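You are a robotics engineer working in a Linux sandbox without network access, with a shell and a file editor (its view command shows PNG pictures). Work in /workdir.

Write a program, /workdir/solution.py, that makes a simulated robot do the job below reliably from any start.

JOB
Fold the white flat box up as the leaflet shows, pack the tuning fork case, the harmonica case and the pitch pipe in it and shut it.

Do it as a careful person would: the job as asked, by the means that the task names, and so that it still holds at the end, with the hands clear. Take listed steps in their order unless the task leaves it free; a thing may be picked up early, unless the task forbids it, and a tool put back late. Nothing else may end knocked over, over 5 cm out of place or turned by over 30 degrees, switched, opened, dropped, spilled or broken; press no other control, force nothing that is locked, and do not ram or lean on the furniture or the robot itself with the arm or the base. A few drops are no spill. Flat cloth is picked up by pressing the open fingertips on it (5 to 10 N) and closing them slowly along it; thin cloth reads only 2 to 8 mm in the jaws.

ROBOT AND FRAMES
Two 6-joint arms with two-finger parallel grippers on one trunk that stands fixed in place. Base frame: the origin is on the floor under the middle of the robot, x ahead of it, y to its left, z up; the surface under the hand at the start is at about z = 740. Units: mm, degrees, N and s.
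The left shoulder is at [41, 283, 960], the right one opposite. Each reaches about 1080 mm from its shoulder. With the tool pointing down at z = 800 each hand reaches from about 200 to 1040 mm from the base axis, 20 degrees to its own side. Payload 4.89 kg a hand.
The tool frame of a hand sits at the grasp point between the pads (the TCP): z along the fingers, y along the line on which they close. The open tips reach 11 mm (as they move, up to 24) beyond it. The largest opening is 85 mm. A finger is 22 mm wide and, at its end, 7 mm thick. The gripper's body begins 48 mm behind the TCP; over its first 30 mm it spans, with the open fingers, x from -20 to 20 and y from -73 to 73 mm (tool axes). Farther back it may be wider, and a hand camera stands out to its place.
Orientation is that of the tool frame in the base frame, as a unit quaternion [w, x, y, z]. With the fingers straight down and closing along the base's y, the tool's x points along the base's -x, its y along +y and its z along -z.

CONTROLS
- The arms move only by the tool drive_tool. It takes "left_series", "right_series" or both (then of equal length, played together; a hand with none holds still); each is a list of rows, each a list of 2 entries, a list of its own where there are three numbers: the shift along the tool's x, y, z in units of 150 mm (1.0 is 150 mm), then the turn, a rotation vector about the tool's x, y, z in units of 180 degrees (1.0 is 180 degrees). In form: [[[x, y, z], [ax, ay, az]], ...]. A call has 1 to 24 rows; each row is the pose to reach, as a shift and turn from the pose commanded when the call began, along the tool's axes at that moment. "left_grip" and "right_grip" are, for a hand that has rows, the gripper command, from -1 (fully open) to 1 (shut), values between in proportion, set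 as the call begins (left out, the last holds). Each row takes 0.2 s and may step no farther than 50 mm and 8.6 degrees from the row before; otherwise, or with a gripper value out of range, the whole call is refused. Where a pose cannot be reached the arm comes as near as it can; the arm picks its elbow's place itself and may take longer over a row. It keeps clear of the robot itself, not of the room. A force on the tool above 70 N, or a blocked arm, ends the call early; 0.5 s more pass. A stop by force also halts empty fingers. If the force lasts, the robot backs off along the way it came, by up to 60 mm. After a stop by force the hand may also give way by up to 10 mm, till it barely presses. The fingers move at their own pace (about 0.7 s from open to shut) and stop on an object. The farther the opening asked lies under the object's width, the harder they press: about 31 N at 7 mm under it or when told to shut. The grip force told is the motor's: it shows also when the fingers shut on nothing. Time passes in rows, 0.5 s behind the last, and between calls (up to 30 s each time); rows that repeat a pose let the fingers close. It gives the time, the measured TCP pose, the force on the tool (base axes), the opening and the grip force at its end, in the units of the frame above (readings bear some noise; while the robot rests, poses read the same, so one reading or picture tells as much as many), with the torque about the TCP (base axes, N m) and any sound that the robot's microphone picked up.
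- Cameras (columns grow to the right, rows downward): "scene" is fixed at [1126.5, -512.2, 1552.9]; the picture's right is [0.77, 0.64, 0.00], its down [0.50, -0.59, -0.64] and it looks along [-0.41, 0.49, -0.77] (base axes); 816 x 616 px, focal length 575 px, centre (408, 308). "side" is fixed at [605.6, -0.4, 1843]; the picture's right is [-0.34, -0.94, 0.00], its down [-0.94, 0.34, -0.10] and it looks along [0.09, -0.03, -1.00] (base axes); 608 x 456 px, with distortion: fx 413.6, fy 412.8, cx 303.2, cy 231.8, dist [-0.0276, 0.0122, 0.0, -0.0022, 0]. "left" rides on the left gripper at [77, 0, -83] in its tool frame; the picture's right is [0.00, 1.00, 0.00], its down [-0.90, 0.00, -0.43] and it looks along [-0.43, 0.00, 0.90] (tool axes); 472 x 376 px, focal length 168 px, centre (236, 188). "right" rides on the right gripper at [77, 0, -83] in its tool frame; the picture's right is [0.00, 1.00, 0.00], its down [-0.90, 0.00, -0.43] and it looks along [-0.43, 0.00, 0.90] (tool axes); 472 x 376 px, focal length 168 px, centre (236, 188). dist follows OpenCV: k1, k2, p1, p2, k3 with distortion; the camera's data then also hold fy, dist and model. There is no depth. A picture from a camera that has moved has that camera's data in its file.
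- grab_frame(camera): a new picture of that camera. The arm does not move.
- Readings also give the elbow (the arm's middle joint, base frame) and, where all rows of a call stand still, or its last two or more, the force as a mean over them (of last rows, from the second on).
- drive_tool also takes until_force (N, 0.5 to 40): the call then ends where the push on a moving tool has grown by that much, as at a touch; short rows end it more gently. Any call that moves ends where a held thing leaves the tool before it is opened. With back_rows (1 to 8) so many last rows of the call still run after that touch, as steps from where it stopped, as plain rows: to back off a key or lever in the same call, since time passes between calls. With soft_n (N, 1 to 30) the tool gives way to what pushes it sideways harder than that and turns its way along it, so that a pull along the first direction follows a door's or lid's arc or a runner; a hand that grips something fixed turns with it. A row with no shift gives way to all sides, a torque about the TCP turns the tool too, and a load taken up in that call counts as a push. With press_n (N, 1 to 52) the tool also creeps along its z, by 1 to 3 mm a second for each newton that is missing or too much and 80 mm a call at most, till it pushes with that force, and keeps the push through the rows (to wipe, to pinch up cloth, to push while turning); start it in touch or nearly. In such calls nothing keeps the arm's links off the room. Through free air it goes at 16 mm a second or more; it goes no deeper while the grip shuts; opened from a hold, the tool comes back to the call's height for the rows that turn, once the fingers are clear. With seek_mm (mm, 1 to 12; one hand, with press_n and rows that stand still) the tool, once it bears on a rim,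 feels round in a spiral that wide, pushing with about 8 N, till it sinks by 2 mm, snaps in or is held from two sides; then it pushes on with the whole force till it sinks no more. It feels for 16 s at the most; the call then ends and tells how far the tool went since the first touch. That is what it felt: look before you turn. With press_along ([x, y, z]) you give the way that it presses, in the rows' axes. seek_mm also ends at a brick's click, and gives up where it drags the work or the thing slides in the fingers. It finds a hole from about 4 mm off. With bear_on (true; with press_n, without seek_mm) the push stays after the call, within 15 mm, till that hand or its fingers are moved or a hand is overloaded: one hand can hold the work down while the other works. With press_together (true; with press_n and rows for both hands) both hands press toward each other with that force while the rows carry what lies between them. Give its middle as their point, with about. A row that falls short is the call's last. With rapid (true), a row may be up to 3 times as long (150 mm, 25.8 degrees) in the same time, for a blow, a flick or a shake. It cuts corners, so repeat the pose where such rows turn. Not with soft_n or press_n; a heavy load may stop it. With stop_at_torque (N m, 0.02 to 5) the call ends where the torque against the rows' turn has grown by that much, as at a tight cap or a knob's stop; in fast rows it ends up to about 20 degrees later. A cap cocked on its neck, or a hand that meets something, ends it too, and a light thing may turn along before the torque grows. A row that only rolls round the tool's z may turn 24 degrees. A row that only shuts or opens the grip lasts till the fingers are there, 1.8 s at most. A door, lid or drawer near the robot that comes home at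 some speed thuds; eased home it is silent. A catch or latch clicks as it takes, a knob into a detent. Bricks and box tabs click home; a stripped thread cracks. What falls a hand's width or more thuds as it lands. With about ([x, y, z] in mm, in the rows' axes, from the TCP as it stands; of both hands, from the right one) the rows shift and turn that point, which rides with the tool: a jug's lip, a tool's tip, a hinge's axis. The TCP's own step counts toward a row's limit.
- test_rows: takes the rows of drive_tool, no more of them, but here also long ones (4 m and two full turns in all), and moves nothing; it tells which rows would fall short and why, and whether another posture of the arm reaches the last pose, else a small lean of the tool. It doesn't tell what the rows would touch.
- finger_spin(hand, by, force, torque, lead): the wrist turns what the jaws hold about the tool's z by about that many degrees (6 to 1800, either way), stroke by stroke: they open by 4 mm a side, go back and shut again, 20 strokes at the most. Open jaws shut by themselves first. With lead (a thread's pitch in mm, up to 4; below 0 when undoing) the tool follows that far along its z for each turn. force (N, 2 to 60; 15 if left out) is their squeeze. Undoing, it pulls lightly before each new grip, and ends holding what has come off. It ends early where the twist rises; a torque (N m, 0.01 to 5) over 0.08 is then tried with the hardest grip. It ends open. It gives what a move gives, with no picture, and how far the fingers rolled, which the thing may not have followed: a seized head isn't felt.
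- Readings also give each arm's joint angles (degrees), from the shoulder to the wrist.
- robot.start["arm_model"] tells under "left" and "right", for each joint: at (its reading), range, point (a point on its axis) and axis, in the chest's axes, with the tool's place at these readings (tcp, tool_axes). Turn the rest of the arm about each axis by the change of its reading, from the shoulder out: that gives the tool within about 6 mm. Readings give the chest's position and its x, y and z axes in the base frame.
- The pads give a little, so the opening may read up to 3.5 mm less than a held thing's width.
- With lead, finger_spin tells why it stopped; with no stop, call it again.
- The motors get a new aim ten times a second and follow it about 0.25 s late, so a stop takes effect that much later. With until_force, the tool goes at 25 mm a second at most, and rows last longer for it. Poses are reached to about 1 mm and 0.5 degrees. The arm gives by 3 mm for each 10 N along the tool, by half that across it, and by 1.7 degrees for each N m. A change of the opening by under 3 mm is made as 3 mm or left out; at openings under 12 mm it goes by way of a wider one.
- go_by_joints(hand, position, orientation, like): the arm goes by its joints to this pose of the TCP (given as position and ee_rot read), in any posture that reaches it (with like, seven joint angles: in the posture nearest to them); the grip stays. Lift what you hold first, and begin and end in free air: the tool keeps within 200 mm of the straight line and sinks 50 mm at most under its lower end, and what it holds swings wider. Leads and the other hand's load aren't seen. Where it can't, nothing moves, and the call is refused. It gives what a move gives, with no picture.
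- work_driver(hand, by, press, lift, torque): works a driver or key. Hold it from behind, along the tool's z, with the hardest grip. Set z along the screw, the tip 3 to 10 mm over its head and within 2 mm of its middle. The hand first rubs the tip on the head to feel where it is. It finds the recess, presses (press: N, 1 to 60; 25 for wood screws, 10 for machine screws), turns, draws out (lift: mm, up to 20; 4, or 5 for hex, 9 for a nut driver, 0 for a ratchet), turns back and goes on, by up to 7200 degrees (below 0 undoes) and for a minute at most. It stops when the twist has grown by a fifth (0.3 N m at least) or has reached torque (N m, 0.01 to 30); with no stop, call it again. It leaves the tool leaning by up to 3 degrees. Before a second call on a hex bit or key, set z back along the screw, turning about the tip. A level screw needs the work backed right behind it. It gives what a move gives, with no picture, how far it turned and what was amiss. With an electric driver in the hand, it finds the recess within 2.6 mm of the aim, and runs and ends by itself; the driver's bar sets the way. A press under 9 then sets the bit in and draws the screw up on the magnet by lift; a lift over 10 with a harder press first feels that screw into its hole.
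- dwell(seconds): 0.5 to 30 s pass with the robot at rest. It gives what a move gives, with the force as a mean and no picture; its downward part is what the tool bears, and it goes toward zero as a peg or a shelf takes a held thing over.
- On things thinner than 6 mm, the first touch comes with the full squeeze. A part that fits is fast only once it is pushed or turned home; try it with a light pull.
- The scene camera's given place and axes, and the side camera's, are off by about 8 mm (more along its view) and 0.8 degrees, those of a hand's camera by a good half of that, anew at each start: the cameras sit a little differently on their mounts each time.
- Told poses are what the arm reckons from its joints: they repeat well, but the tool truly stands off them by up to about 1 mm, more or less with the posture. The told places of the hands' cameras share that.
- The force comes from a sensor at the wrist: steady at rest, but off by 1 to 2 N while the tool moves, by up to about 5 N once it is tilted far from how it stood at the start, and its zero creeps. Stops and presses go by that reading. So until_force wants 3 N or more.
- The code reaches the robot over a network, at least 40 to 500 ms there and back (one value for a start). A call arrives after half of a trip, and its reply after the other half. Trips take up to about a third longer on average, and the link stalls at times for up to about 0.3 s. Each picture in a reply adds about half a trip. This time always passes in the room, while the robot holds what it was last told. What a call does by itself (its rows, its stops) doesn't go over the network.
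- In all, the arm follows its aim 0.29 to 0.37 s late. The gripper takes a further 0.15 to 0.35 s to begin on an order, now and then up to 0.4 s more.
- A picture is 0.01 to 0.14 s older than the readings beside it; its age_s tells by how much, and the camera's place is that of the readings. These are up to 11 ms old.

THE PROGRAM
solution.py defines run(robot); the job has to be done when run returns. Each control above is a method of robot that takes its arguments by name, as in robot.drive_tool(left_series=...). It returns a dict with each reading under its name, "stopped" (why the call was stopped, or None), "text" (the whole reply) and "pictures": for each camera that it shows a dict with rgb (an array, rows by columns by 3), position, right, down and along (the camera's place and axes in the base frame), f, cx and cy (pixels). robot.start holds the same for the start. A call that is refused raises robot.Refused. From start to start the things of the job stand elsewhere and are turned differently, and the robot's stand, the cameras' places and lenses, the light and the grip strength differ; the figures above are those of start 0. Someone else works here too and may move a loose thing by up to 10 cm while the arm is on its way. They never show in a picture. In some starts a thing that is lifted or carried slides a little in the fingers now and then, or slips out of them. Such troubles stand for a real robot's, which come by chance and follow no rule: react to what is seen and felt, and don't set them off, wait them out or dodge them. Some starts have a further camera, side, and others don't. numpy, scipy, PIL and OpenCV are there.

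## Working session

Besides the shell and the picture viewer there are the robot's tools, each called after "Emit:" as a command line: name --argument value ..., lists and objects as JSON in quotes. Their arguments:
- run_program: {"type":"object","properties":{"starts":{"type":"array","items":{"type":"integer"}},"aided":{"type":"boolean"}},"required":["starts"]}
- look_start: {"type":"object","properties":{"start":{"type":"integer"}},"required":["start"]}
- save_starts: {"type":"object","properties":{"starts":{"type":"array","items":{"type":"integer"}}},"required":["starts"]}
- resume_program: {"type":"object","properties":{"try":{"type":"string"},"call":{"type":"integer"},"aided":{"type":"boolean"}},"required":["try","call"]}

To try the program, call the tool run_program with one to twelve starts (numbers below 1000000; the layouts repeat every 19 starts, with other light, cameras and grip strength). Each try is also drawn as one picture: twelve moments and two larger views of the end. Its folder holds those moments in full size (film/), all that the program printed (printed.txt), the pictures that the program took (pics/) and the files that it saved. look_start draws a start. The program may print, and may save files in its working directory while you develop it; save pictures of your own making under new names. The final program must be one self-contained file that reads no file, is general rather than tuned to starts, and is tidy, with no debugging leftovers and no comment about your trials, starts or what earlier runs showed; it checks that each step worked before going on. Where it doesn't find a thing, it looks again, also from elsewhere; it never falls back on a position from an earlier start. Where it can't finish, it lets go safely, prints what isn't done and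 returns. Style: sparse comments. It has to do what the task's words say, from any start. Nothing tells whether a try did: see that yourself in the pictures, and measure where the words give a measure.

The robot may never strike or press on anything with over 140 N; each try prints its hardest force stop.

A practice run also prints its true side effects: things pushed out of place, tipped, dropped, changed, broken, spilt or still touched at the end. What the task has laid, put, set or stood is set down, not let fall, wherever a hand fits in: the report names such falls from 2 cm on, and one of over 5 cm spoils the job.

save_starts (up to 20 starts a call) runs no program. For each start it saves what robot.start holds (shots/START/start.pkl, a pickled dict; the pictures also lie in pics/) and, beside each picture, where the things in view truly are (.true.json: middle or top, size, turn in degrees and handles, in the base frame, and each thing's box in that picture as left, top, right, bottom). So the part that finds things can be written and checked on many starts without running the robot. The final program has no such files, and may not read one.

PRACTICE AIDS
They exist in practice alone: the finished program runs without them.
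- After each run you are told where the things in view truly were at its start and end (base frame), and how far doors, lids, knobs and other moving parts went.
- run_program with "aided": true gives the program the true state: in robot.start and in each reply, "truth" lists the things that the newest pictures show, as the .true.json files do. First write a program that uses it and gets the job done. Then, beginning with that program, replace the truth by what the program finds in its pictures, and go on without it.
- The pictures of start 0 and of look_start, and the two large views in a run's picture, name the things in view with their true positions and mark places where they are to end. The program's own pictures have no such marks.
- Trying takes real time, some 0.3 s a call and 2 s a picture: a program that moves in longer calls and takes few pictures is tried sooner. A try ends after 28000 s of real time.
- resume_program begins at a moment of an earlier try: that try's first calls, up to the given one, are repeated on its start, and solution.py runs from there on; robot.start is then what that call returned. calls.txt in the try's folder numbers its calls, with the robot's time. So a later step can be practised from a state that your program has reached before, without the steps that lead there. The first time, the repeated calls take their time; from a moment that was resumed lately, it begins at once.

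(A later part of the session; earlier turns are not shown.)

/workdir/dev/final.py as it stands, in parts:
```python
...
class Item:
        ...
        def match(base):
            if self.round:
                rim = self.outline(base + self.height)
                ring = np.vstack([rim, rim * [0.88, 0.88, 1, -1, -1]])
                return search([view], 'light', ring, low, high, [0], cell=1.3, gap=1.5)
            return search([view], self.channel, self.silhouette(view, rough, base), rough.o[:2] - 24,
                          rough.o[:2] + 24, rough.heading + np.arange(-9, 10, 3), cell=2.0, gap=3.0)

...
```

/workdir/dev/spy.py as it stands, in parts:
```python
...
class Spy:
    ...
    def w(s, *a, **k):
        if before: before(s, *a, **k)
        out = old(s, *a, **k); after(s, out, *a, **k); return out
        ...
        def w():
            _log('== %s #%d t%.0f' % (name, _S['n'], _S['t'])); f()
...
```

```bash
cd /workdir; cat dev/p2.py
```

```text
# ---------------------------------------------------------------- shapes

# Edges of the box's u > 0 half as chains of (u, v) corners, with their height; None breaks a chain.
OUTLINE = {
    'front': (CARD, [(0, -183.6), (33, -183.6), None, (39, -186.5), (68, -186.5), None, (74, -183.6),
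                     (91, -183.6), (93.8, -146)]),
    'side': (CARD, [(103, -139), (133, -139), (143, -119), (143, -82), None, (144.7, -75), (144.7, 75), None,
                    (143, 82), (143, 113), (135, 129)]),
    'wing': (CARD, [(111, 145.5), (118, 153), (132, 178), (132, 260), (97, 274.4)]),
    'flap': (CARD, [(86, 287), (76, 322), (0, 322)]),
    'back wall': (CARD, [(96, 90), (96, 129.6)]),
    'rim': (49.6, [(0, -82.9), (88, -82.9), None, (95.1, -25), (95.1, 45)]),
    'raised flap': (34.0, [(74, 304.3), (0, 304.3)]),
    'ear out': (42.0, [(135, -121), (112, -90)]),
    'ear in': (46.0, [(84, -83), (58, -89.5)]),
    'shut': (47.0, [(0, -84), (88, -84), None, (93.4, -66), (93.4, 72), None, (88, 85), (0, 85)]),
}
# Half-planes (|u|, v, limit) round the flat blank.
BLANK = np.array([(1, 0, 145), (0, -1, 187), (0, 1, 322), (0.77, -0.64, 191), (0.8, 0.6, 262)])
# The standing leaflet, from the middle of its foot.
LEAFLET_EDGES = np.array([(0, v, 0, -1, 0) for v in range(-207, 208, 18)]
                         + [(z * 0.56, sign * 215, z, 0, sign) for sign in (-1, 1) for z in range(12, 121, 12)])
LEAFLET_BODY = np.array([(u, v, z) for z in range(0, 280, 15) for v in range(-215, 216, 10)
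                         for u in np.linspace(z * 0.56, 260 - z * 0.35, 8)])
OPEN_BOX = np.array([point for t, z in product(np.linspace(-1, 1, 33), (10, 25, 40, 50)) for point in
                     [(96 * t, -77, z), (96, 80 * t, z), (-96, 80 * t, z), (68 + 28 * t, 78, z), (28 * t - 68, 78, z),
                      (92, 210 + 62 * t, z * 0.8), (-92, 210 + 62 * t, z * 0.8), (80 * t, 283 + z * 0.43, z * 0.66)]])


def both(*names):
    return set(product(names, (-1, 1)))


def edge_points(height, corners, mirror=1, spacing=6.0):
    """Rows of (u, v, z, outward u, outward v) along a chain of corners."""
    rows = []
    for a, b in zip(corners, corners[1:]):
        if a and b:
            a, b = vec(*a), vec(*b)
            length = np.linalg.norm(b - a)
            along = (b - a) / length
            rows += [[*(a + along * t), height, along[1], -along[0]]
                     for t in np.linspace(3, length - 3, max(2, int(length / spacing)))]
    return np.array(rows) * [mirror, 1, 1, mirror, 1]


def box_edges(parts):
    return np.vstack([edge_points(*OUTLINE[name], sign) for name, sign in sorted(parts)])


def faces(view, frame, edges):
    """Which edge points belong to upright faces that are turned to the camera."""
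    return ((frame.local(view.place()[0])[:2] - edges[:, :2]) * edges[:, 3:]).sum(axis=1) > 0


def off_blank(points, box):
    """About how far each point lies outside the flat blank."""
    u, v, _ = box.local(points).T
    return (np.column_stack([np.abs(u), v]) @ BLANK[:, :2].T - BLANK[:, 2]).max(axis=1)


def hand_clearance(pose, opening, obstacles):
    tip = tip_reach(opening)
    balls = [(-15, 0, -100, 42), (80, 0, -97, 22), (0, 0, -170, 45), (0, 0, -240, 55)]
    for sign in (-1, 1):
        balls += [(x, sign * (opening / 2 + 3.5), tip - z, 5) for x in (-7, 0, 7) for z in (5, 15)]
        balls += [(0, sign * (opening / 2 + 7), tip - 35, 13), (0, sign * (opening / 4 + 33), -48, 21)]
    balls = np.array(balls)
    centres = pose[0] + balls[:, :3] @ pose[1].T
    return (np.linalg.norm(obstacles[:, None] - centres, axis=2) - balls[:, 3]).min()


# ---------------------------------------------------------------- vision

def disc(size):
    return cv2.getStructuringElement(cv2.MORPH_ELLIPSE, (size, size))


class View:
    """A hand camera's picture. A mount is the camera's shift (mm), its turn (degrees) and an edge bias (pixels)."""

    def __init__(self, hand, picture, tool, width, mounts):
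        self.hand, self.tool, self.width, self.mounts = hand, tool, width, mounts
        self.told = vec(*picture['position'])
        self.told_axes = np.column_stack([picture[key] for key in ('right', 'down', 'along')])
        self.focal, self.centre = picture['f'], vec(picture['cx'], picture['cy']) - 0.5
        self.rgb = cv2.GaussianBlur(np.asarray(picture['rgb'], np.float32), (0, 0), 0.6)
        self.channels = {}

    def place(self, mount=None):
        mount = self.mounts[self.hand] if mount is None else mount
        turn = Rotation.from_rotvec(np.radians(mount[3:6])).as_matrix()
        return self.told + self.told_axes @ mount[:3], self.told_axes @ turn

    def project(self, points):
        origin, axes = self.place()
        p = (points - origin) @ axes
        return p[..., :2] / np.maximum(p[..., 2:], 1) * self.focal + self.centre

    def cast(self, pixels, heights, mount=None):
        """Where the rays through pixels meet heights above the table."""
        origin, axes = self.place(mount)
        rays = np.column_stack([(pixels - self.centre) / self.focal, np.ones(len(pixels))]) @ axes.T
        return origin + rays * ((TABLE + heights - origin[2]) / rays[:, 2])[:, None]

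    def read(self, name, points):
        """A channel's values at a grid of points; NaN outside the picture and on the hand's own fingers."""
        if name not in self.channels:
            hidden = self._fingers()
            colours = np.moveaxis(self.rgb / np.median(self.rgb[~hidden], axis=0), 2, 0) + 0.08
            self.channels[name] = np.where(hidden, np.nan, self._filter(name, *colours)).astype(np.float32)
        pixels = np.clip(self.project(points), -9, 9999).astype(np.float32)
        return cv2.remap(self.channels[name], pixels, None, cv2.INTER_LINEAR, borderValue=float('nan'))

    def _filter(self, name, r, g, b):
        light = np.log((r + g + b) / 3)
        if name == 'light':
            return light
        if name == 'grey':
            return light + 3 * np.log(b / g)
        if name == 'busy':
            detail = cv2.GaussianBlur(np.abs(light - cv2.GaussianBlur(light, (0, 0), 1.5)), (0, 0), 1) * 4
            coloured = np.maximum(self._filter('red', r, g, b), self._filter('blue', r, g, b)) > 0.35
            coloured = cv2.morphologyEx(np.uint8(coloured), cv2.MORPH_OPEN, disc(3))
            return np.where(cv2.dilate(coloured, disc(9)), 0, detail)
        tint = np.log(b / r) if name == 'blue' else np.log(r / g) - 1.5 * np.maximum(np.log(g / b), 0)
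        return cv2.morphologyEx(np.clip(tint, 0, 0.4), cv2.MORPH_CLOSE, disc(7))

    def _fingers(self):
        mask, tip, half = np.zeros(self.rgb.shape[:2], np.uint8), tip_reach(self.width), self.width / 2
        slices = [(tip + 1, 13, half - 1, half + 9), (tip - 20, 13, half - 1, half + 13),
                  (tip - 38, 17, half - 4, half + 24), (-48, 21, 0, 68), (-75, 42, 0, 76)]
        for sign in (-1, 1):
            rings = [[(x, sign * y, z) for x in (-depth, depth) for y in (inner, outer)]
                     for z, depth, inner, outer in slices]
            for a, b in zip(rings, rings[1:]):
                pixels = self.project(self.tool[0] + np.array(a + b) @ self.tool[1].T)
                cv2.fillConvexPoly(mask, cv2.convexHull(np.int32(pixels)), 1)
        return cv2.dilate(mask, np.ones((7, 7), np.uint8)) > 0


def search(views, name, edges, low, high, yaws, cell=5.0, gap=10.0, avoid=()):
    """The score (up to 1) and the pose on a grid at which the channel best steps down across the edges."""
    pad = int(np.linalg.norm(edges[:, :2], axis=1).max() / cell) + 2
    nx, ny = (np.subtract(high, low) / cell).astype(int) + 1
    x, y = np.meshgrid(low[0] + cell * np.arange(-pad, nx + pad), low[1] + cell * np.arange(-pad, ny + pad),
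                       indexing='ij')
    barred = sum((np.hypot(x - p[0], y - p[1])[pad:-pad, pad:-pad] < 30 for p in avoid), 0)
    steps = {}

    def step(height, bearing):
        if (height, bearing) not in steps:
            grid = np.dstack([x, y, np.full_like(x, TABLE + height)])
            out = vec(cos(bearing), sin(bearing), 0) * gap
            drop = np.array([view.read(name, grid - out) - view.read(name, grid + out) for view in views])
            steps[height, bearing] = (np.nansum(np.clip(drop / 0.3, -1, 1), axis=0)
                                      / np.maximum(np.isfinite(drop).sum(axis=0), 1))
        return steps[height, bearing]

    best = -np.inf, None
    for yaw in yaws:
        cells = np.rint(edges[:, :2] @ Frame((0, 0), yaw).axes[:2, :2].T / cell).astype(int) + pad
        bearings = np.rint((np.degrees(np.arctan2(edges[:, 4], edges[:, 3])) + yaw) / 22.5) % 16 * 22.5
        score = np.mean([step(z, bearing)[i:i + nx, j:j + ny]
                         for (i, j), z, bearing in zip(cells, edges[:, 2], bearings)], axis=0) - barred
        i, j = np.unravel_index(score.argmax(), score.shape)
        if score[i, j] > best[0]:
            best = score[i, j], Frame(vec(*low) + cell * vec(i, j), yaw)
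    return best


def trace(view, name, frame, edges, span):
    """For each edge point: the pixel of the channel's steepest drop across it, that drop, and pixels per mm."""
    points, outward = frame.place(edges), edges[:, 3:5] @ frame.axes[:, :2].T
    scale = np.linalg.norm(view.project(points + outward) - view.project(points), axis=1)
    pitch = np.clip(0.25 / np.maximum(scale, 1e-3), 0.1, 1.2)
    reach = np.ceil(span / pitch)[:, None] + 2
    offsets = np.arange(-reach.max() - 6, reach.max() + 7)
    profile = view.read(name, points[:, None] + outward[:, None] * (pitch[:, None] * offsets)[..., None])
    drop, offsets = profile[:, :-8] - profile[:, 8:], offsets[4:-4]
    inside = np.abs(offsets) <= reach
    visible = (np.isfinite(drop) | ~inside).all(axis=1) & (scale > 0.25)
    drop = np.nan_to_num(drop)
    peak = np.where(inside, drop * (1 - 0.3 * np.abs(offsets) / reach), -1).argmax(axis=1)
    top = drop[np.arange(len(drop)), peak]
    weight = np.maximum(drop - top[:, None] / 2, 0) * (np.abs(offsets - offsets[peak][:, None]) <= 8)
    shift = weight @ offsets / (weight.sum(axis=1) + 1e-9) * pitch
    return view.project(points + outward * shift[:, None]), np.where(visible, top, np.nan), scale


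def fit(views, name, edges, frame, spans=(8, 4, 2), mounts=None, slack=1.0):
    """Refines a pose on the pictures' edges; gives the share of visible edge points that agree, and the pose.

    edges is an array or a function of (view, frame). With mounts, those are refined too.
    """
    leeway = np.array([50, 50, 20] + ([6, 6, 6, 0.5, 0.5, 0.5, 0.3] * 2 if mounts else []))
    for span in spans:
        found, visible = [], 0
        for view in views:
            model = edges(view, frame) if callable(edges) else edges
            pixels, drop, scale = trace(view, name, frame, model, span)
            good = drop > 0.07
            found.append((view, pixels[good], model[good], scale[good]))
            visible += np.isfinite(drop).sum()
        if sum(len(pixels) for _, pixels, _, _ in found) < 12:
            return 0.0, frame

        def moved(x):
            return Frame(frame.o[:2] + x[:2], frame.heading + x[2], frame.side)

        def misses(x):
            pose, errors = moved(x), []
            for view, pixels, model, scale in found:
                mount = x[3:].reshape(2, 7)[HANDS.index(view.hand)] if mounts else view.mounts[view.hand]
                seen = pose.local(view.cast(pixels, model[:, 2], mount))
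                errors.append(((seen[:, :2] - model[:, :2]) * model[:, 3:5]).sum(axis=1) * scale - mount[6])
            return np.concatenate(errors)

        start = np.concatenate([np.zeros(3)] + [mounts[hand] for hand in HANDS if mounts])
        best = least_squares(lambda x: np.r_[misses(x), x / leeway * 0.3], start, loss='cauchy',
                             f_scale=max(0.4 * slack ** 2, span / 8), x_scale=leeway).x
        agreeing = (np.abs(misses(best)) < slack).sum()
        frame = moved(best)
        if mounts:
            mounts.update(zip(HANDS, best[3:].reshape(2, 7)))
    return agreeing / visible, frame


def table_edge(views, box):
    """The x of the table's near edge, where the floor gives way to the lighter, greyer top; None if unseen."""
    x, y = np.meshgrid(np.arange(300., 780), np.arange(-480., 481, 8), indexing='ij')
    grid = np.dstack([x, y, np.full_like(x, TABLE)])
    bare = off_blank(grid.reshape(-1, 3), box).reshape(x.shape) > 15
    shades = np.hstack([np.where(bare, view.read('grey', grid), np.nan) for view in views])
    steps, x = shades[12:] - shades[:-12], x[6:-6, 0]
    score = np.nansum(np.clip(steps, -0.25, 0.25), axis=1) / np.maximum(np.isfinite(steps).sum(axis=1), 40)
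    weight = np.maximum(score - score.max() / 2, 0) * (np.abs(x - x[score.argmax()]) < 15)
    return weight @ x / weight.sum() if score.max() > 0.15 else None


class Item:
    """A thing to pack: its size, the channel it stands out in, and its spot and turn in the box."""

    def __init__(self, name, size, channel, spot, turn=0, bevel=0.0):
        self.name, self.channel, self.spot, self.turn, self.bevel = name, channel, spot, turn, bevel
        self.length, self.width, self.height = size
        self.round = self.length == self.width
        self.frame, self.base, self.sure, self.astray = None, 0.0, False, False

    def outline(self, height):
        u, v = self.length / 2, self.width / 2
        if self.round:
            return np.array([(u * cos(a), u * sin(a), height, cos(a), sin(a)) for a in range(0, 360, 12)])
        return edge_points(height, [(-u, -v), (u, -v), (u, v), (-u, v), (-u, -v)], spacing=4)

    def points(self):
        return self.frame.place(self.outline(self.base + self.height))

    def is_at(self, frame, distance, angle):
        turned = 0 if self.round else abs(half_turn(self.frame.heading - frame.heading))
        return np.linalg.norm(self.frame.o - frame.o) < distance and turned < angle

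    def is_packed(self, box):
        return (self.sure and self.base < 12 and self.is_at(box.shifted(*self.spot), 6, 6)
                and np.abs(box.local(self.points())[:, 0]).max() < 88)

    def silhouette(self, view, frame, base):
        edges = self.outline(base + self.height - self.bevel)
        edges[:, :2] -= edges[:, 3:] * self.bevel
        edges[faces(view, frame, edges), 2] = base + self.bevel
        return edges

    def spot_in(self, views, low, high, avoid=()):
        yaws = [0] if self.round else range(-90, 90, 6)
        return search(views, self.channel, self.outline(self.height)[::2], low, high, yaws, gap=12, avoid=avoid)

    def shows_in(self, views):
        score, frame = self.spot_in(views, self.frame.o[:2] - 130, self.frame.o[:2] + 130)
        return score > 0.4 and self.is_at(frame, 30, 90)

    def measure(self, view, floor):
        """Finds the item in a close view, and after a mishap how high it lies; False if it isn't there."""
        low, high = self.frame.o[:2] - 130, self.frame.o[:2] + 130
        rough = self.spot_in([view], low, high)[1]

        def match(base):
            if self.round:
                rim = self.outline(base + self.height)
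                ring = np.vstack([rim, rim * [0.88, 0.88, 1, -1, -1]])
                return search([view], 'light', ring, low, high, [0], cell=1.3, gap=1.5)
            return search([view], self.channel, self.silhouette(view, rough, base), rough.o[:2] - 24,
                          rough.o[:2] + 24, rough.heading + np.arange(-9, 10, 3), cell=2.0, gap=3.0)

        matches = {base: match(base) for base in floor + np.arange(0, 43 if self.astray else 1, 7)}
        base = max(matches, key=lambda b: matches[b][0] - 0.004 * b)
        score, frame = matches[base]
        if score < 0.4:
            return False
        if self.round:
            dial = self.outline(base + self.height) * [0.88, 0.88, 1, -1, -1]
            frame = fit([view], 'light', dial, frame, (2, 1.5))[1]
        else:
            frame = fit([view], self.channel, lambda *where: self.silhouette(*where, base), frame, (5, 4),
                        slack=2.5)[1]
        self.frame, self.base = frame, base
        return True
```

```bash
cd /workdir; cat dev/spy.py; ls runs/035_start97 runs/035_start97/film; cat runs/035_start97/printed.txt | tail -20; grep -n -E "^#(4[0-9]|5[0-9]|6[0-9]|7[0-9]|8[0-9]|9[0-9]) " runs/035_start97/log.txt | cut -c1-260 | head -80
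```

```text
# ======== practice hook
import pickle, traceback, time as _time
np.set_printoptions(precision=1, suppress=True, linewidth=200)
_LOG = []; _VIEWS = []; _S = {'job': None, 'n': 0, 'T': {}, 'fresh': set(), 't': 0}
def _where():
    return '/'.join(f'{f.name}:{f.lineno}' for f in traceback.extract_stack()[:-2] if f.filename.endswith('solution.py') and f.name not in ('move', 'go', 'run', '_run', '_drive', '<lambda>', 'w', '<listcomp>', '_take', 'drive_tool', 'grab_frame'))
def _log(*a): _LOG.append(' '.join(map(str, a)))
def _say(*a): _log('>>', *a); print(*a)
def _take(r, keep=False):
    if not keep: _S['fresh'] = set()
    for t in r.get('truth') or []:
        n = t['name'].replace('white flat box ', ''); _S['T'][n] = t; _S['fresh'].add(n)
def _ang():
    return ' '.join('%s%s%.0f' % (''.join(w[0] for w in n.split()) if ' ' in n else n, '=' if n in _S['fresh'] else '~', t['now']) for n, t in sorted(_S['T'].items()) if 'now' in t and abs(t['now']) > .5)
def _true_frame():
    T = _S['T']
    if 'white flat box' not in T: return None
    b = T['white flat box']; c = vec(*b['centre'][:2]); a = b['yaw']
    loc = {'lid flap': 282.6, 'lid': 129.6, 'inner wall': -136.5, 'wall top': -129.7, 'front wall': -81.5, 'back wall': 81.5}
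    pts = [(0, c)] + [(v, vec(*T[n]['pivot'][:2])) for n, v in loc.items() if n in _S['fresh'] and abs(T[n]['pivot'][2] - 741.4) < 1.5]
    if np.ptp([v for v, _ in pts]) > 200:
        k, c = np.polyfit([v for v, _ in pts], np.array([p for _, p in pts]), 1); a = np.degrees(np.arctan2(-k[0], k[1]))
    side = 1 if abs(a) < 90 else -1
    return Frame(c, a if side == 1 else (a + 360) % 360 - 180, side)
def _boxerr():
    f, b = _true_frame(), _S['job'].box
    if b is None: return ''
    s = 'box %s %.1f' % (b.o[:2], b.heading)
    return s + (' err %s %.1f' % (b.local(f.o)[:2], f.heading - b.heading) if f else '')
class Spy:
    def __init__(s, r): s.r = r; s.start = r.start; s.Refused = r.Refused; _take(r.start)
    def drive_tool(s, **k):
        r = s.r.drive_tool(**k); _S['n'] += 1; _S['t'] = r['time']; _S['fresh'] = set(); b = _S['job'].box or BASE
        odd = [l[:150] for l in r['text'].split('\n') if not l.startswith(('left_', 'right_', 'time', 'chest', 'stops so far', 'left joints allow', 'right joints allow'))]
        _log('#%d t%.0f' % (_S['n'], r['time']), _where(), *['%s%s F%s w%.1f' % (h[0] + '*' * (h + '_series' in k), b.local(vec(*r[h + '_position'])), vec(*r[h + '_ft_force']) @ b.axes, r[h + '_width']) for h in HANDS], odd or '')
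        if r['stopped'] and 'as much as was asked' not in r['text'] or 'out of reach' in r['text'] or 'thud' in r['text']: _say('  ! #%d' % _S['n'], _where(), odd)
        return r
    def dwell(s, **k): _S['n'] += 1; return s.r.dwell(**k)
    def grab_frame(s, camera):
        r = s.r.grab_frame(camera=camera); _S['n'] += 1; _take(r, True); return r
def _fr(f): return f and (f.o[:2].copy(), f.heading, f.side)
def _wrap(cls, name, after, before=None):
    old = getattr(cls, name)
    def w(s, *a, **k):
        if before: before(s, *a, **k)
        out = old(s, *a, **k); after(s, out, *a, **k); return out
    setattr(cls, name, w)
def _view(s, v, hand):
    raw = _S['raw']; pic = {k: (cv2.imencode('.png', np.asarray(x, np.uint8))[1] if k == 'rgb' else x) for k, x in raw.items()}
    _VIEWS.append(dict(n=_S['n'], where=_where(), hand=hand, pic=pic, tool=v.tool, width=v.width, mounts={h: m.copy() for h, m in s.mounts.items()}, box=_fr(s.box), parts=set(s.parts), items={i.name: (_fr(i.frame), i.base) for i in s.items}, T=dict(_S['T']), fresh=set(_S['fresh']), true=_fr(_true_frame())))
_vi = View.__init__
def _vinit(s, hand, picture, *a): _S['raw'] = picture; _vi(s, hand, picture, *a)
View.__init__ = _vinit
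_wrap(Job, 'view', _view)
_fit = fit
def fit(views, name, *a, **k):
    t = _time.process_time(); out = _fit(views, name, *a, **k); _S['agree'] = out[0]; _log('   fit', name, '%.2f' % out[0], out[1].o[:2], '%.1f' % out[1].heading, 'cpu %.1f' % (_time.process_time() - t)); return out
_search = search
def search(views, name, *a, **k):
    out = _search(views, name, *a, **k); _log('   search', name, '%.2f' % out[0], out[1].o[:2], '%.0f' % out[1].heading); return out
def _item(s, out, item):
    t = _S['T'].get(item.name); e = ''
    if t: e = 'err %s %.0f z%.0f' % (item.frame.local(vec(*t['centre']))[:2], 0 if item.round else half_turn(t['yaw'] - item.frame.heading), t['centre'][2] - TABLE - item.height / 2)
    _log('  loc #%d' % _S['n'], item.name[:4], item.frame.o[:2], '%.0f base %.0f' % (item.frame.heading, item.base), e, 'inbox %s' % s.box.local(item.frame.o)[:2] if ('rim', 1) in s.parts and np.linalg.norm(s.box.o - item.frame.o) < 130 else '')
_wrap(Job, 'locate', _item)
_wrap(Job, 'match_box', lambda s, out, *a: _S.update(agree=out[0]))
_wrap(Job, 'relocate', lambda s, out: (_say if _S['agree'] < .85 else _log)('  rel #%d %.2f' % (_S['n'], _S['agree']), _boxerr(), '|', _ang()))
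_wrap(Job, 'survey', lambda s, out: _log('  edge %.0f leaflet %s %.0f' % (s.edge, s.leaflet.o[:2], s.leaflet.heading), 'side', s.box.side))
_wrap(Job, 'contrast', lambda s, out, v, p, **k: _log('  contrast', sorted(p)[0], '%.2f' % out, _ang() if k else ''))
_wrap(Item, 'shows_in', lambda s, out, v: _log('  shows_in', s.name, out))
_wrap(Job, 'tuck_flap', lambda s, out: out or _say('  tuck failed'))
_wrap(Job, 'fold', lambda s, out, *a, **k: (_log if out[1] else _say)('  fold', a[1], 'gave %.1f' % out[0], out[1]))
_wrap(Job, 'fold_ear', lambda s, out, *a: out or _say('  ear missed', a))
_wrap(Job, 'latch', lambda s, out: (_log if out and s.arms.clicks == 2 else _say)('  latch', out, 'clicks', s.arms.clicks))
_wrap(Job, 'take', lambda s, out, *a: out or _say('  take missed'))
_wrap(Job, 'bring', lambda s, out, *a: out or _say('  slipped'))
_wrap(Job, 'drag', lambda s, out, r: _log('  drag', r[0].o[:2], '%.1f' % r[0].heading, r[-1].o[:2]))
_wrap(Job, 'press_lid', lambda s, out: (_log if out else _say)('  pressed', out))
_steps = Job.steps
def steps(s):
    _S['job'] = s
    def mk(name, f):
        def w():
            _log('== %s #%d t%.0f' % (name, _S['n'], _S['t'])); f()
        return name, w
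    return [mk(*x) for x in _steps(s)]
Job.steps = steps
_run = run
def run(robot):
    try: _run(Spy(robot))
    except Exception: _say(traceback.format_exc())
    _say('end #%d t%.0f cpu %.0f' % (_S['n'], _S['t'], _time.process_time()))
    open('log.txt', 'w').write('\n'.join(_LOG) + '\n'); pickle.dump(_VIEWS, open('views.pkl', 'wb'))
runs/035_start97:
calls.txt
film
film.png
log.txt
pics
printed.txt
solution.py
views.pkl

runs/035_start97/film:
00_0s.png
01_10s.png
02_30s.png
03_43s.png
04_57s.png
05_70s.png
06_90s.png
07_104s.png
08_115s.png
09_135s.png
10_162s.png
11_178s.png
  ! #90 fold_ears:961/fold_ear:952/grip:128 ['stopped in row 1 (left hand): the force on the tool passed its limit at 70 N (the readings are from after the stop); the commanded pose is now the mea']
Stopped: a hand ran into something. Not done: fold the ears, fold the front wall, lock the inner wall, fold the wings and the flap, pack the things, raise the back wall, shut the lid
end #94 t178 cpu 6
61:#40 t61 fold_sides:927/fold_panel:918/fold:892 l*[-162.5  -23.6   22.4] F[-0.2  0.5  0.3] w0.0 r[46.  40.4 24.8] F[-9.3  4.5 40.9] w0.0 
62:#41 t63 fold_sides:927/fold_panel:918/fold:896 l*[-150.9  -24.9   19.6] F[-14.   -3.2   1. ] w0.0 r[48.8 40.2 24.8] F[-0.1  3.2 38. ] w0.0 
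63:#42 t66 fold_sides:927/fold_panel:918/fold:901 l*[-144.5  -25.3   38.2] F[-22.8  -3.5   7.9] w0.0 r[51.4 40.6 24.6] F[ 7.2  3.9 38. ] w0.0 
64:#43 t68 fold_sides:927/fold_panel:918/fold:903 l*[-153.1  -24.2   29.2] F[0.6 0.5 0.3] w0.0 r[51.5 40.6 24.6] F[ 6.3  4.5 38.9] w0.0 
65:#44 t70 fold_sides:927/fold_panel:918/fold:904/press:132 l*[-146.1  -24.    29.5] F[-9.5  0.6  1.5] w0.0 r[51.5 40.5 24.6] F[ 6.4  4.2 38.3] w0.0 
66:#45 t72 fold_sides:927/fold_panel:918/fold:907 l*[-134.5  -24.4   54.7] F[-4.1 -0.4 -2.6] w0.0 r[51.5 40.5 24.6] F[ 6.1  4.2 38.7] w0.0 
67:#46 t76 fold_sides:927/fold_panel:918/fold:911 l*[-64.2 -24.1  38. ] F[-8.8 -1.1 23.6] w0.0 r[51.4 40.5 24.6] F[ 8.   3.9 39.3] w0.0 
68:#47 t79 fold_sides:927/fold_panel:918/fold:913 l*[-125.   -25.8   56.2] F[0.1 0.2 0.1] w0.0 r[51.4 40.4 24.6] F[ 6.1  4.3 40.5] w0.0 
70:#48 t80 fold_sides:927/fold_panel:919/relocate:647/look_at_box:595/look_from:585/rise:540 l*[-123.8  -25.8  109. ] F[ 0.7  0.3 -0.6] w0.0 r*[45.5 40.3 99.6] F[ 1.1 -0.5  0.9] w0.0 
71:#49 t83 fold_sides:927/fold_panel:919/relocate:647/look_at_box:595/look_from:586 l*[ 18.5 -40.  174.3] F[-0.8 -0.1 -0.8] w85.1 r*[ 21.8 269.5 175.4] F[ 1.1 -0.5  0.2] w85.1 
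76:#52 t85 fold_sides:927/fold_panel:918/fold:889/station:549/rise:540 l*[ 15.1 -39.8 174.3] F[-0.9  0.  -0.8] w85.1 r*[ 21.3 269.6 175.4] F[ 1.1 -0.6  0.2] w85.1 
77:#53 t88 fold_sides:927/fold_panel:918/fold:889/station:555 l*[161.6 -25.2  28.5] F[ 1.  -0.1  0.4] w0.0 r*[-43.9  40.7  32.2] F[ 1.4 -0.   0.8] w0.0 
78:#54 t90 fold_sides:927/fold_panel:918/fold:890/press:132 l[161.1 -25.2  29.3] F[0.8 0.3 0.1] w0.0 r*[-43.7  41.   24.7] F[-7.7  4.5 39.3] w0.0 
79:#55 t92 fold_sides:927/fold_panel:918/fold:892 l*[160.9 -25.5  23.6] F[ 0.9 -0.5  1.7] w0.0 r[-43.5  40.9  24.7] F[-7.4  4.2 39.4] w0.0 ["stopped in row 4 (left hand): the force on the tool changed by as much as was asked; the commanded pose now lies on the
80:#56 t94 fold_sides:927/fold_panel:918/fold:896 l*[155.5 -25.8  23.4] F[16.6  1.   4.4] w0.0 r[-43.4  40.9  24.7] F[-7.8  4.  39.5] w0.0 
81:#57 t98 fold_sides:927/fold_panel:918/fold:901 l*[151.5 -26.4  40.6] F[21.9 -1.3  5.8] w0.0 r[-43.7  40.7  24.7] F[-8.8  3.8 40.3] w0.0 
82:#58 t99 fold_sides:927/fold_panel:918/fold:903 l*[157.2 -24.8  23.2] F[-0.3  0.3  2.1] w0.0 r[-43.8  40.7  24.7] F[-7.9  3.5 39.2] w0.0 
83:#59 t101 fold_sides:927/fold_panel:918/fold:904/press:132 l*[154.1 -24.8  24.4] F[7.3 0.3 0.4] w0.0 r[-43.7  40.6  24.7] F[-7.8  3.6 39.5] w0.0 
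84:#60 t104 fold_sides:927/fold_panel:918/fold:907 l*[142.  -24.6  48.4] F[ 3.6 -0.1 -2.1] w0.0 r[-43.6  40.6  24.7] F[-7.5  3.3 39.1] w0.0 
85:#61 t107 fold_sides:927/fold_panel:918/fold:911 l*[ 70.4 -24.8  39.3] F[-2.6 -2.5 24.4] w0.0 r[-43.5  40.5  24.7] F[-6.5  2.8 38.3] w0.0 
86:#62 t109 fold_sides:927/fold_panel:918/fold:913 l*[126.8 -25.5  55.6] F[-0.3  0.4 -0.2] w0.0 r[-43.4  40.5  24.7] F[-6.8  2.8 38.5] w0.0 
88:#63 t111 fold_sides:927/fold_panel:919/relocate:647/look_at_box:595/look_from:585/rise:540 l*[127.4 -25.2 108.6] F[ 0.1 -0.  -0.8] w0.0 r*[-43.9  41.2 104. ] F[0.8 0.8 0.3] w0.0 
89:#64 t113 fold_sides:927/fold_panel:919/relocate:647/look_at_box:595/look_from:586 l*[ 17.7 -40.6 175.3] F[ 0.4  0.1 -0.8] w85.1 r*[ 23.2 269.4 175. ] F[ 1.5 -0.   0.9] w85.1 
95:#67 t115 fold_ears:961/fold_ear:942/station:549/rise:540 l*[ 18.3 -40.  175.3] F[ 0.3  0.2 -0.3] w85.1 r*[ 20.9 270.1 175. ] F[ 1.3 -0.3  0.7] w85.1 
96:#68 t119 fold_ears:961/fold_ear:942/station:555 l*[-165.3  -81.1   42.2] F[0.4 0.3 0. ] w50.4 r*[ 0.7 38.  33.1] F[ 0.8 -0.1  0.7] w0.0 
97:#69 t121 fold_ears:961/fold_ear:943/press:132 l[-165.6  -81.2   42.4] F[ 0.6  0.4 -0.1] w50.4 r*[ 1.2 38.6 25.7] F[-3.8  2.2 19.2] w0.0 
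98:#70 t126 fold_ears:961/fold_ear:947 l*[-79.  -43.8  43. ] F[1.3 0.7 0.4] w50.4 r[ 1.4 38.5 25.7] F[-3.2  2.  19. ] w0.0 
99:#71 t127 fold_ears:961/fold_ear:949/grip:128 l*[-79.8 -44.1  42.6] F[-1.5  1.1  0.4] w34.8 r[ 1.5 38.4 25.7] F[-2.8  1.3 19.3] w0.0 
100:#72 t129 fold_ears:961/fold_ear:950 l*[ -91.2 -100.2   85.1] F[ 0.4  0.3 -0.7] w50.4 r[ 1.6 38.3 25.7] F[-2.5  1.2 19. ] w0.0 
101:#73 t132 fold_ears:961/fold_ear:945 l*[165.  -84.   42.7] F[ 0.6 -0.1  0.8] w50.4 r[ 1.7 38.4 25.7] F[-2.9 -0.8 19.6] w0.0 
102:#74 t135 fold_ears:961/fold_ear:947 l*[ 79.7 -42.5  42.7] F[0.  0.1 0.3] w50.7 r[ 1.7 38.4 25.7] F[-2.2 -1.1 18.7] w0.0 
103:#75 t137 fold_ears:961/fold_ear:949/grip:128 l*[ 80.  -42.   43.1] F[1.9 1.7 0. ] w36.5 r[ 1.8 38.3 25.5] F[-2.3 -0.9 19.1] w0.0 
104:#76 t140 fold_ears:961/fold_ear:950 l*[  91.6 -101.1   84.5] F[ 0.1  0.1 -0.2] w50.4 r[ 1.8 38.3 25.5] F[-1.6 -1.  18.7] w0.0 
105:#77 t142 fold_ears:962/relocate:647/look_at_box:595/look_from:585/rise:540 l*[  92.5 -100.6  109.9] F[0.3 0.2 0. ] w50.4 r*[  0.6  38.5 105.8] F[ 1.1 -0.2  0.8] w0.0 
106:#78 t145 fold_ears:962/relocate:647/look_at_box:595/look_from:586 l*[ 18.6 -40.  174.9] F[ 0.4  0.1 -0.2] w85.1 r*[ 20.9 270.3 175.1] F[ 1.4 -0.   0.3] w85.1 
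115:#81 t147 fold_ears:961/fold_ear:942/station:549/rise:540 l*[ 18.1 -40.2 174.9] F[ 0.1  0.2 -0.2] w85.1 r*[ 19.8 270.  175. ] F[ 1.2 -0.4  0.6] w85.1 
116:#82 t151 fold_ears:961/fold_ear:942/station:555 l*[  0.  -39.7  33. ] F[ 1.  -0.8  1.5] w0.0 r*[-165.2   82.1   42.8] F[ 0.6 -0.6  0.4] w50.4 
117:#83 t153 fold_ears:961/fold_ear:943/press:132 l*[ -1.  -40.3  25. ] F[-3.5 -0.5 19. ] w0.0 r[-165.6   82.5   43. ] F[ 0.1 -0.9  0.2] w50.4 
118:#84 t156 fold_ears:961/fold_ear:947 l[ -0.9 -40.3  25. ] F[-3.2 -0.4 19.4] w0.0 r*[-94.5  43.2  43.1] F[0.7 0.8 0.4] w50.4 
119:#85 t158 fold_ears:961/fold_ear:952/grip:128 l[ -1.  -40.3  24.9] F[-3.4 -0.7 18.8] w0.0 r*[-93.6  43.6  43.7] F[ 4.4 -0.3  1.2] w9.1 
120:#86 t160 fold_ears:961/fold_ear:953/grip:128 l[ -1.  -40.3  24.9] F[-3.1 -0.7 18.9] w0.0 r*[-94.8  43.4  43.3] F[0.4 0.1 0.8] w23.9 
121:#87 t162 fold_ears:961/fold_ear:954 l[ -1.  -40.3  24.9] F[-3.1 -0.8 19.3] w0.0 r*[-94.7  43.9  85.3] F[ 0.7 -0.5  0.1] w23.9 
122:#88 t164 fold_ears:961/fold_ear:945 l[ -1.  -40.3  24.9] F[-3.7 -0.8 19.7] w0.0 r*[165.3  82.4  42.9] F[ 0.7 -0.   0.5] w50.0 
123:#89 t168 fold_ears:961/fold_ear:947 l[ -0.9 -40.3  24.9] F[-3.  -0.5 19.5] w0.0 r*[93.7 43.2 42.6] F[0.3 0.9 1.2] w50.0 
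124:#90 t169 fold_ears:961/fold_ear:952/grip:128 l[ -0.3 -39.7  27.2] F[-1.   0.   7.6] w8.0 r*[94.3 42.9 43.6] F[ 1.2 -0.3  0.6] w9.1 ['stopped in row 1 (left hand): the force on the tool passed its limit at 70 N (the readings are from after the stop); the co
126:#91 t171 let_go:570 l*[ -0.3 -40.2  26. ] F[ 1.1 -0.7  3.9] w27.2 r*[94.1 42.8 43.8] F[0.5 0.3 1.1] w27.2 
127:#92 t173 let_go:571 l*[ -1.1 -59.1  71. ] F[ 0.9 -1.1  0.3] w26.0 r*[94.  43.1 92.9] F[ 0.   0.2 -0.1] w27.2 
128:#93 t174 let_go:572/rise:540 l*[ -0.5 -59.2 224.7] F[ 0.6 -1.2  0.4] w26.0 r*[ 94.2  43.1 224.3] F[0.2 0.3 0.4] w27.2 
129:#94 t178 let_go:573/go_home:560 l*[  48.2 -260.4  219.3] F[ 0.2  0.4 -0.2] w26.0 r*[ 50.1 399.6 220.9] F[ 0.6 -0.8  0.2] w27.2 
```

```bash
cd /workdir; sed -n 80,96p runs/035_start97/calls.txt | cut -c1-500; sed -n 124,125p runs/035_start97/log.txt; ls runs/035_start97/pics | tail; grep -l "passed its limit" runs/*/log.txt runs/*/printed.txt 2>/dev/null
```

```text
80 145.4 s grab_frame
81 146.8 s drive_tool
82 150.8 s drive_tool
83 152.9 s drive_tool
84 156.5 s drive_tool
85 158.4 s drive_tool
86 159.9 s drive_tool
87 161.5 s drive_tool
88 164.4 s drive_tool
89 167.9 s drive_tool
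90 169.4 s drive_tool
91 170.9 s drive_tool
92 172.6 s drive_tool
93 174.3 s drive_tool
94 177.6 s drive_tool
#90 t169 fold_ears:961/fold_ear:952/grip:128 l[ -0.3 -39.7  27.2] F[-1.   0.   7.6] w8.0 r*[94.3 42.9 43.6] F[ 1.2 -0.3  0.6] w9.1 ['stopped in row 1 (left hand): the force on the tool passed its limit at 70 N (the readings are from after the stop); the commanded pose is now the mea']
>>   ! #90 fold_ears:961/fold_ear:952/grip:128 ['stopped in row 1 (left hand): the force on the tool passed its limit at 70 N (the readings are from after the stop); the commanded pose is now the mea']
064_right.json
064_right.png
082_left.json
082_left.png
083_right.json
083_right.png
100_left.json
100_left.png
101_right.json
101_right.png
runs/033_start0/log.txt
runs/035_start97/log.txt
runs/009_start15/printed.txt
runs/015_start2/printed.txt
runs/033_start0/printed.txt
runs/035_start97/printed.txt
```

View /workdir/runs/035_start97/film/10_162s.png

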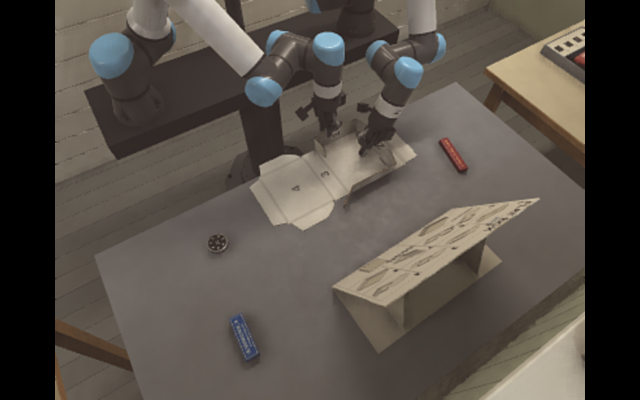

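```bash
cd /workdir; grep -n -B3 -A2 "passed its limit" runs/033_start0/log.txt | cut -c1-330; echo; grep -n -B4 -A2 "passed its limit" runs/015_start2/printed.txt | cut -c1-330; echo; grep -n -B4 -A2 "passed its limit" runs/009_start15/printed.txt | cut -c1-330; cat runs/035_start97/pics/100_left.json | head -50; ls runs/035_start97/pics
```

```text
430-#294 t552 shut:1172/is_shut:1156/look_at_box:588/look_from:579 l*[ 20.1 154.9 260. ] F[ 0.   0.1 -0.7] w85.2 r*[  19.4 -154.1  260.2] F[-0.5 -0.4  0. ] w85.2 
431-   fit light 0.68 [712.7 -21.1] 0.3 cpu 0.0
432->>   is_shut False 0.68 box [708.7 -24.2] 0.1 err [2.3 1.2] -0.1 | bw=88 fw=89 iw=93 lbe=89 lfe=90 llw~90 ls~90 lid=95 lf=85 rbe=89 rfe=90 rlw=90 rs~90 wt=86
433:#297 t555 shut:1167 l*[  0.7 218.2 166.7] F[-0.1 -0.1 -2. ] w85.2 r*[ -0.5 -78.2  67.9] F[-1.4 -0.5  4.2] w30.4 ['stopped in row 7 (right hand): the force on the tool passed its limit at 70 N (the readings are from after the stop); the commanded pose is now the me']
434:>>   ! #297 shut:1167 ['stopped in row 7 (right hand): the force on the tool passed its limit at 70 N (the readings are from after the stop); the commanded pose is now the me']
435-#298 t557 let_go:563 l*[  0.7 218.2 167.1] F[ 0.3  0.3 -1.6] w85.2 r*[ -0.6 -78.4  68. ] F[ 0.6 -0.8  0.4] w48.4 
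436-#299 t559 let_go:564 l*[  0.4 239.5 212.5] F[ 0.6 -0.4 -1.4] w85.2 r*[  0.  -78.3 117.5] F[ 0.3 -0.2 -0.1] w48.4 

7--50 49    #9 t165 l[ -0.4 -39.1  74.2] F[ 0.6 -1.3  2.5] | fw=84 iw=8 lfe=112 ls=90 rfe=112 rs=90 wt=90 d[0.  0.4] 0.0
8--49 41    #10 t167 l[ -0.5 -38.1  71.4] F[-2.8 -2.3 13.4] | fw=85 iw=9 lfe=113 ls=92 rfe=112 rs=92 wt=92 d[0.  0.4] 0.0
9--51 31    #12 t168 l[ -0.4 -36.9  70.2] F[-8.8  1.6 36.4] | fw=85 iw=11 lfe=112 ls=92 rfe=112 rs=92 wt=91 d[0.  0.4] 0.0
10--56 20    #13 t170 l[ -0.5 -36.1  69.1] F[-14.9  13.2  57.3] | fw=85 iw=15 lfe=112 ls=92 rfe=111 rs=92 wt=88 d[0.  0.4] 0.0
11:  ! #14 ['stopped in row 2 (left hand): the force on the tool passed its limit at 78 N (the readings are from after the stop); the commanded']
12--64 13    #14 t171 l[  1.4 -35.8  70. ] F[-0.4  0.2  5.2] | fw=84 iw=11 lfe=110 ls=92 rfe=109 rs=92 wt=91 d[ 2.  -0.3] -0.0
13:  ! #16 ['stopped in row 7 (left hand): the force on the tool passed its limit at 74 N (the readings are from after the stop); the commanded']
14--70 11    #16 t174 l[  3.  -42.8  63.9] F[-1.   0.7  4.1] | fw=80 iw=63 lfe=100 ls=92 rfe=97 rs=91 wt=58 d[ 3.  -6.3] 0.0
15--75 11    #17 t176 l[ -0.7 -59.9  31.2] F[-0.8  1.9  0.3] | fw=88 iw=83 lfe=89 ls=88 rfe=89 rs=88 wt=68 d[  2.9 -21.3] 0.6

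27-hold      #39 t97 r[ -2.3 -38.8  25. ] F[-5.8 -0.5 19.2] | fw=1 iw=1 lbe=-9 ls=62 rbe~-36 rfe=-27 rs=82 d[-7.2  6. ] 5.8
28-ear       #40 t100 l[-95.1  44.   34.4] F[-0.3 -0.1 -0.6] | fw=1 iw=1 lbe=-10 ls=83 rbe~-36 rfe=-27 rs=82 d[-6.4  5.6] 5.9
29-w3.6      #41 t102 l[-97.8  45.1  34.9] F[-7.   5.6  2.1] | fw=1 iw=1 lbe=-10 ls=90 rbe=-36 rfe=-27 rs=82 d[0.4 3.4] 2.9
30-rest      #43 t106 l[-95.5  43.6  76.4] F[-0.1  0.3 -0.4] | fw=1 iw=1 lbe=-10 ls=83 rbe=-36 rfe=-27 rs=82 d[0.4 3.4] 2.9
31:  ! #45 ['stops so far: 1, the hardest at 70 N', 'stopped in row 1 (right hand): the force on the tool passed its limit at 70 N (the readings are from after the stop); the commande']
32-ear       #45 t110 l[149.9 111.7  55.7] F[-0.9 -0.5  0.7] | fw=1 iw=1 lbe=-10 ls=83 rbe=-24 rfe=-29 rs=82 d[2.3 3.7] 1.9
33-  ! #46 ['stops so far: 1, the hardest at 70 N']
{"position": [492.4, 110.0, 998.1], "right": [-0.0002, 1.0, -0.002], "down": [0.9023, 0.0011, 0.431], "along": [0.431, -0.0018, -0.9023], "f": 168.2, "cx": 236.0, "cy": 188.0, "age_s": 0.04}000_left.json
000_left.png
000_right.json
000_right.png
000_scene.json
000_scene.png
000_side.json
000_side.png
002_left.json
002_left.png
003_right.json
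003_right.png
006_left.json
006_left.png
007_right.json
007_right.png
010_left.json
010_left.png
011_right.json
011_right.png
013_left.json
013_left.png
014_right.json
014_right.png
018_left.json
018_left.png
022_right.json
022_right.png
025_right.json
025_right.png
029_left.json
029_left.png
030_right.json
030_right.png
040_left.json
040_left.png
041_right.json
041_right.png
043_left.json
043_left.png
044_right.json
044_right.png
063_left.json
063_left.png
064_right.json
064_right.png
082_left.json
082_left.png
083_right.json
083_right.png
100_left.json
100_left.png
101_right.json
101_right.png
```

```bash
cd /workdir; python3 - <<'E'
import glob,re
# holder widths while a hand bears on: any width that differs from 0 for a non-moving hand in folds
for f in sorted(glob.glob('runs/03[2-5]*/log.txt')):
    prev=None
    for l in open(f):
        m=re.match(r'#(\d+) t\d+ (\S+) l(\*?)\[(.*?)\] F\[(.*?)\] w([\d.-]+) r(\*?)\[(.*?)\] F\[(.*?)\] w([\d.-]+)',l)
        if not m: continue
        cur={'l':(m[3],float(m[6]),m[5]),'r':(m[7],float(m[10]),m[9])}
        if prev:
            for h in 'lr':
                if not cur[h][0] and abs(cur[h][1]-prev[h][1])>1.0: print(f,l[:230].strip())
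        prev=cur
E
```

```text
runs/035_start97/log.txt #90 t169 fold_ears:961/fold_ear:952/grip:128 l[ -0.3 -39.7  27.2] F[-1.   0.   7.6] w8.0 r*[94.3 42.9 43.6] F[ 1.2 -0.3  0.6] w9.1 ['stopped in row 1 (left hand): the force on the tool passed its limit at 70 N (the readings are fr
```

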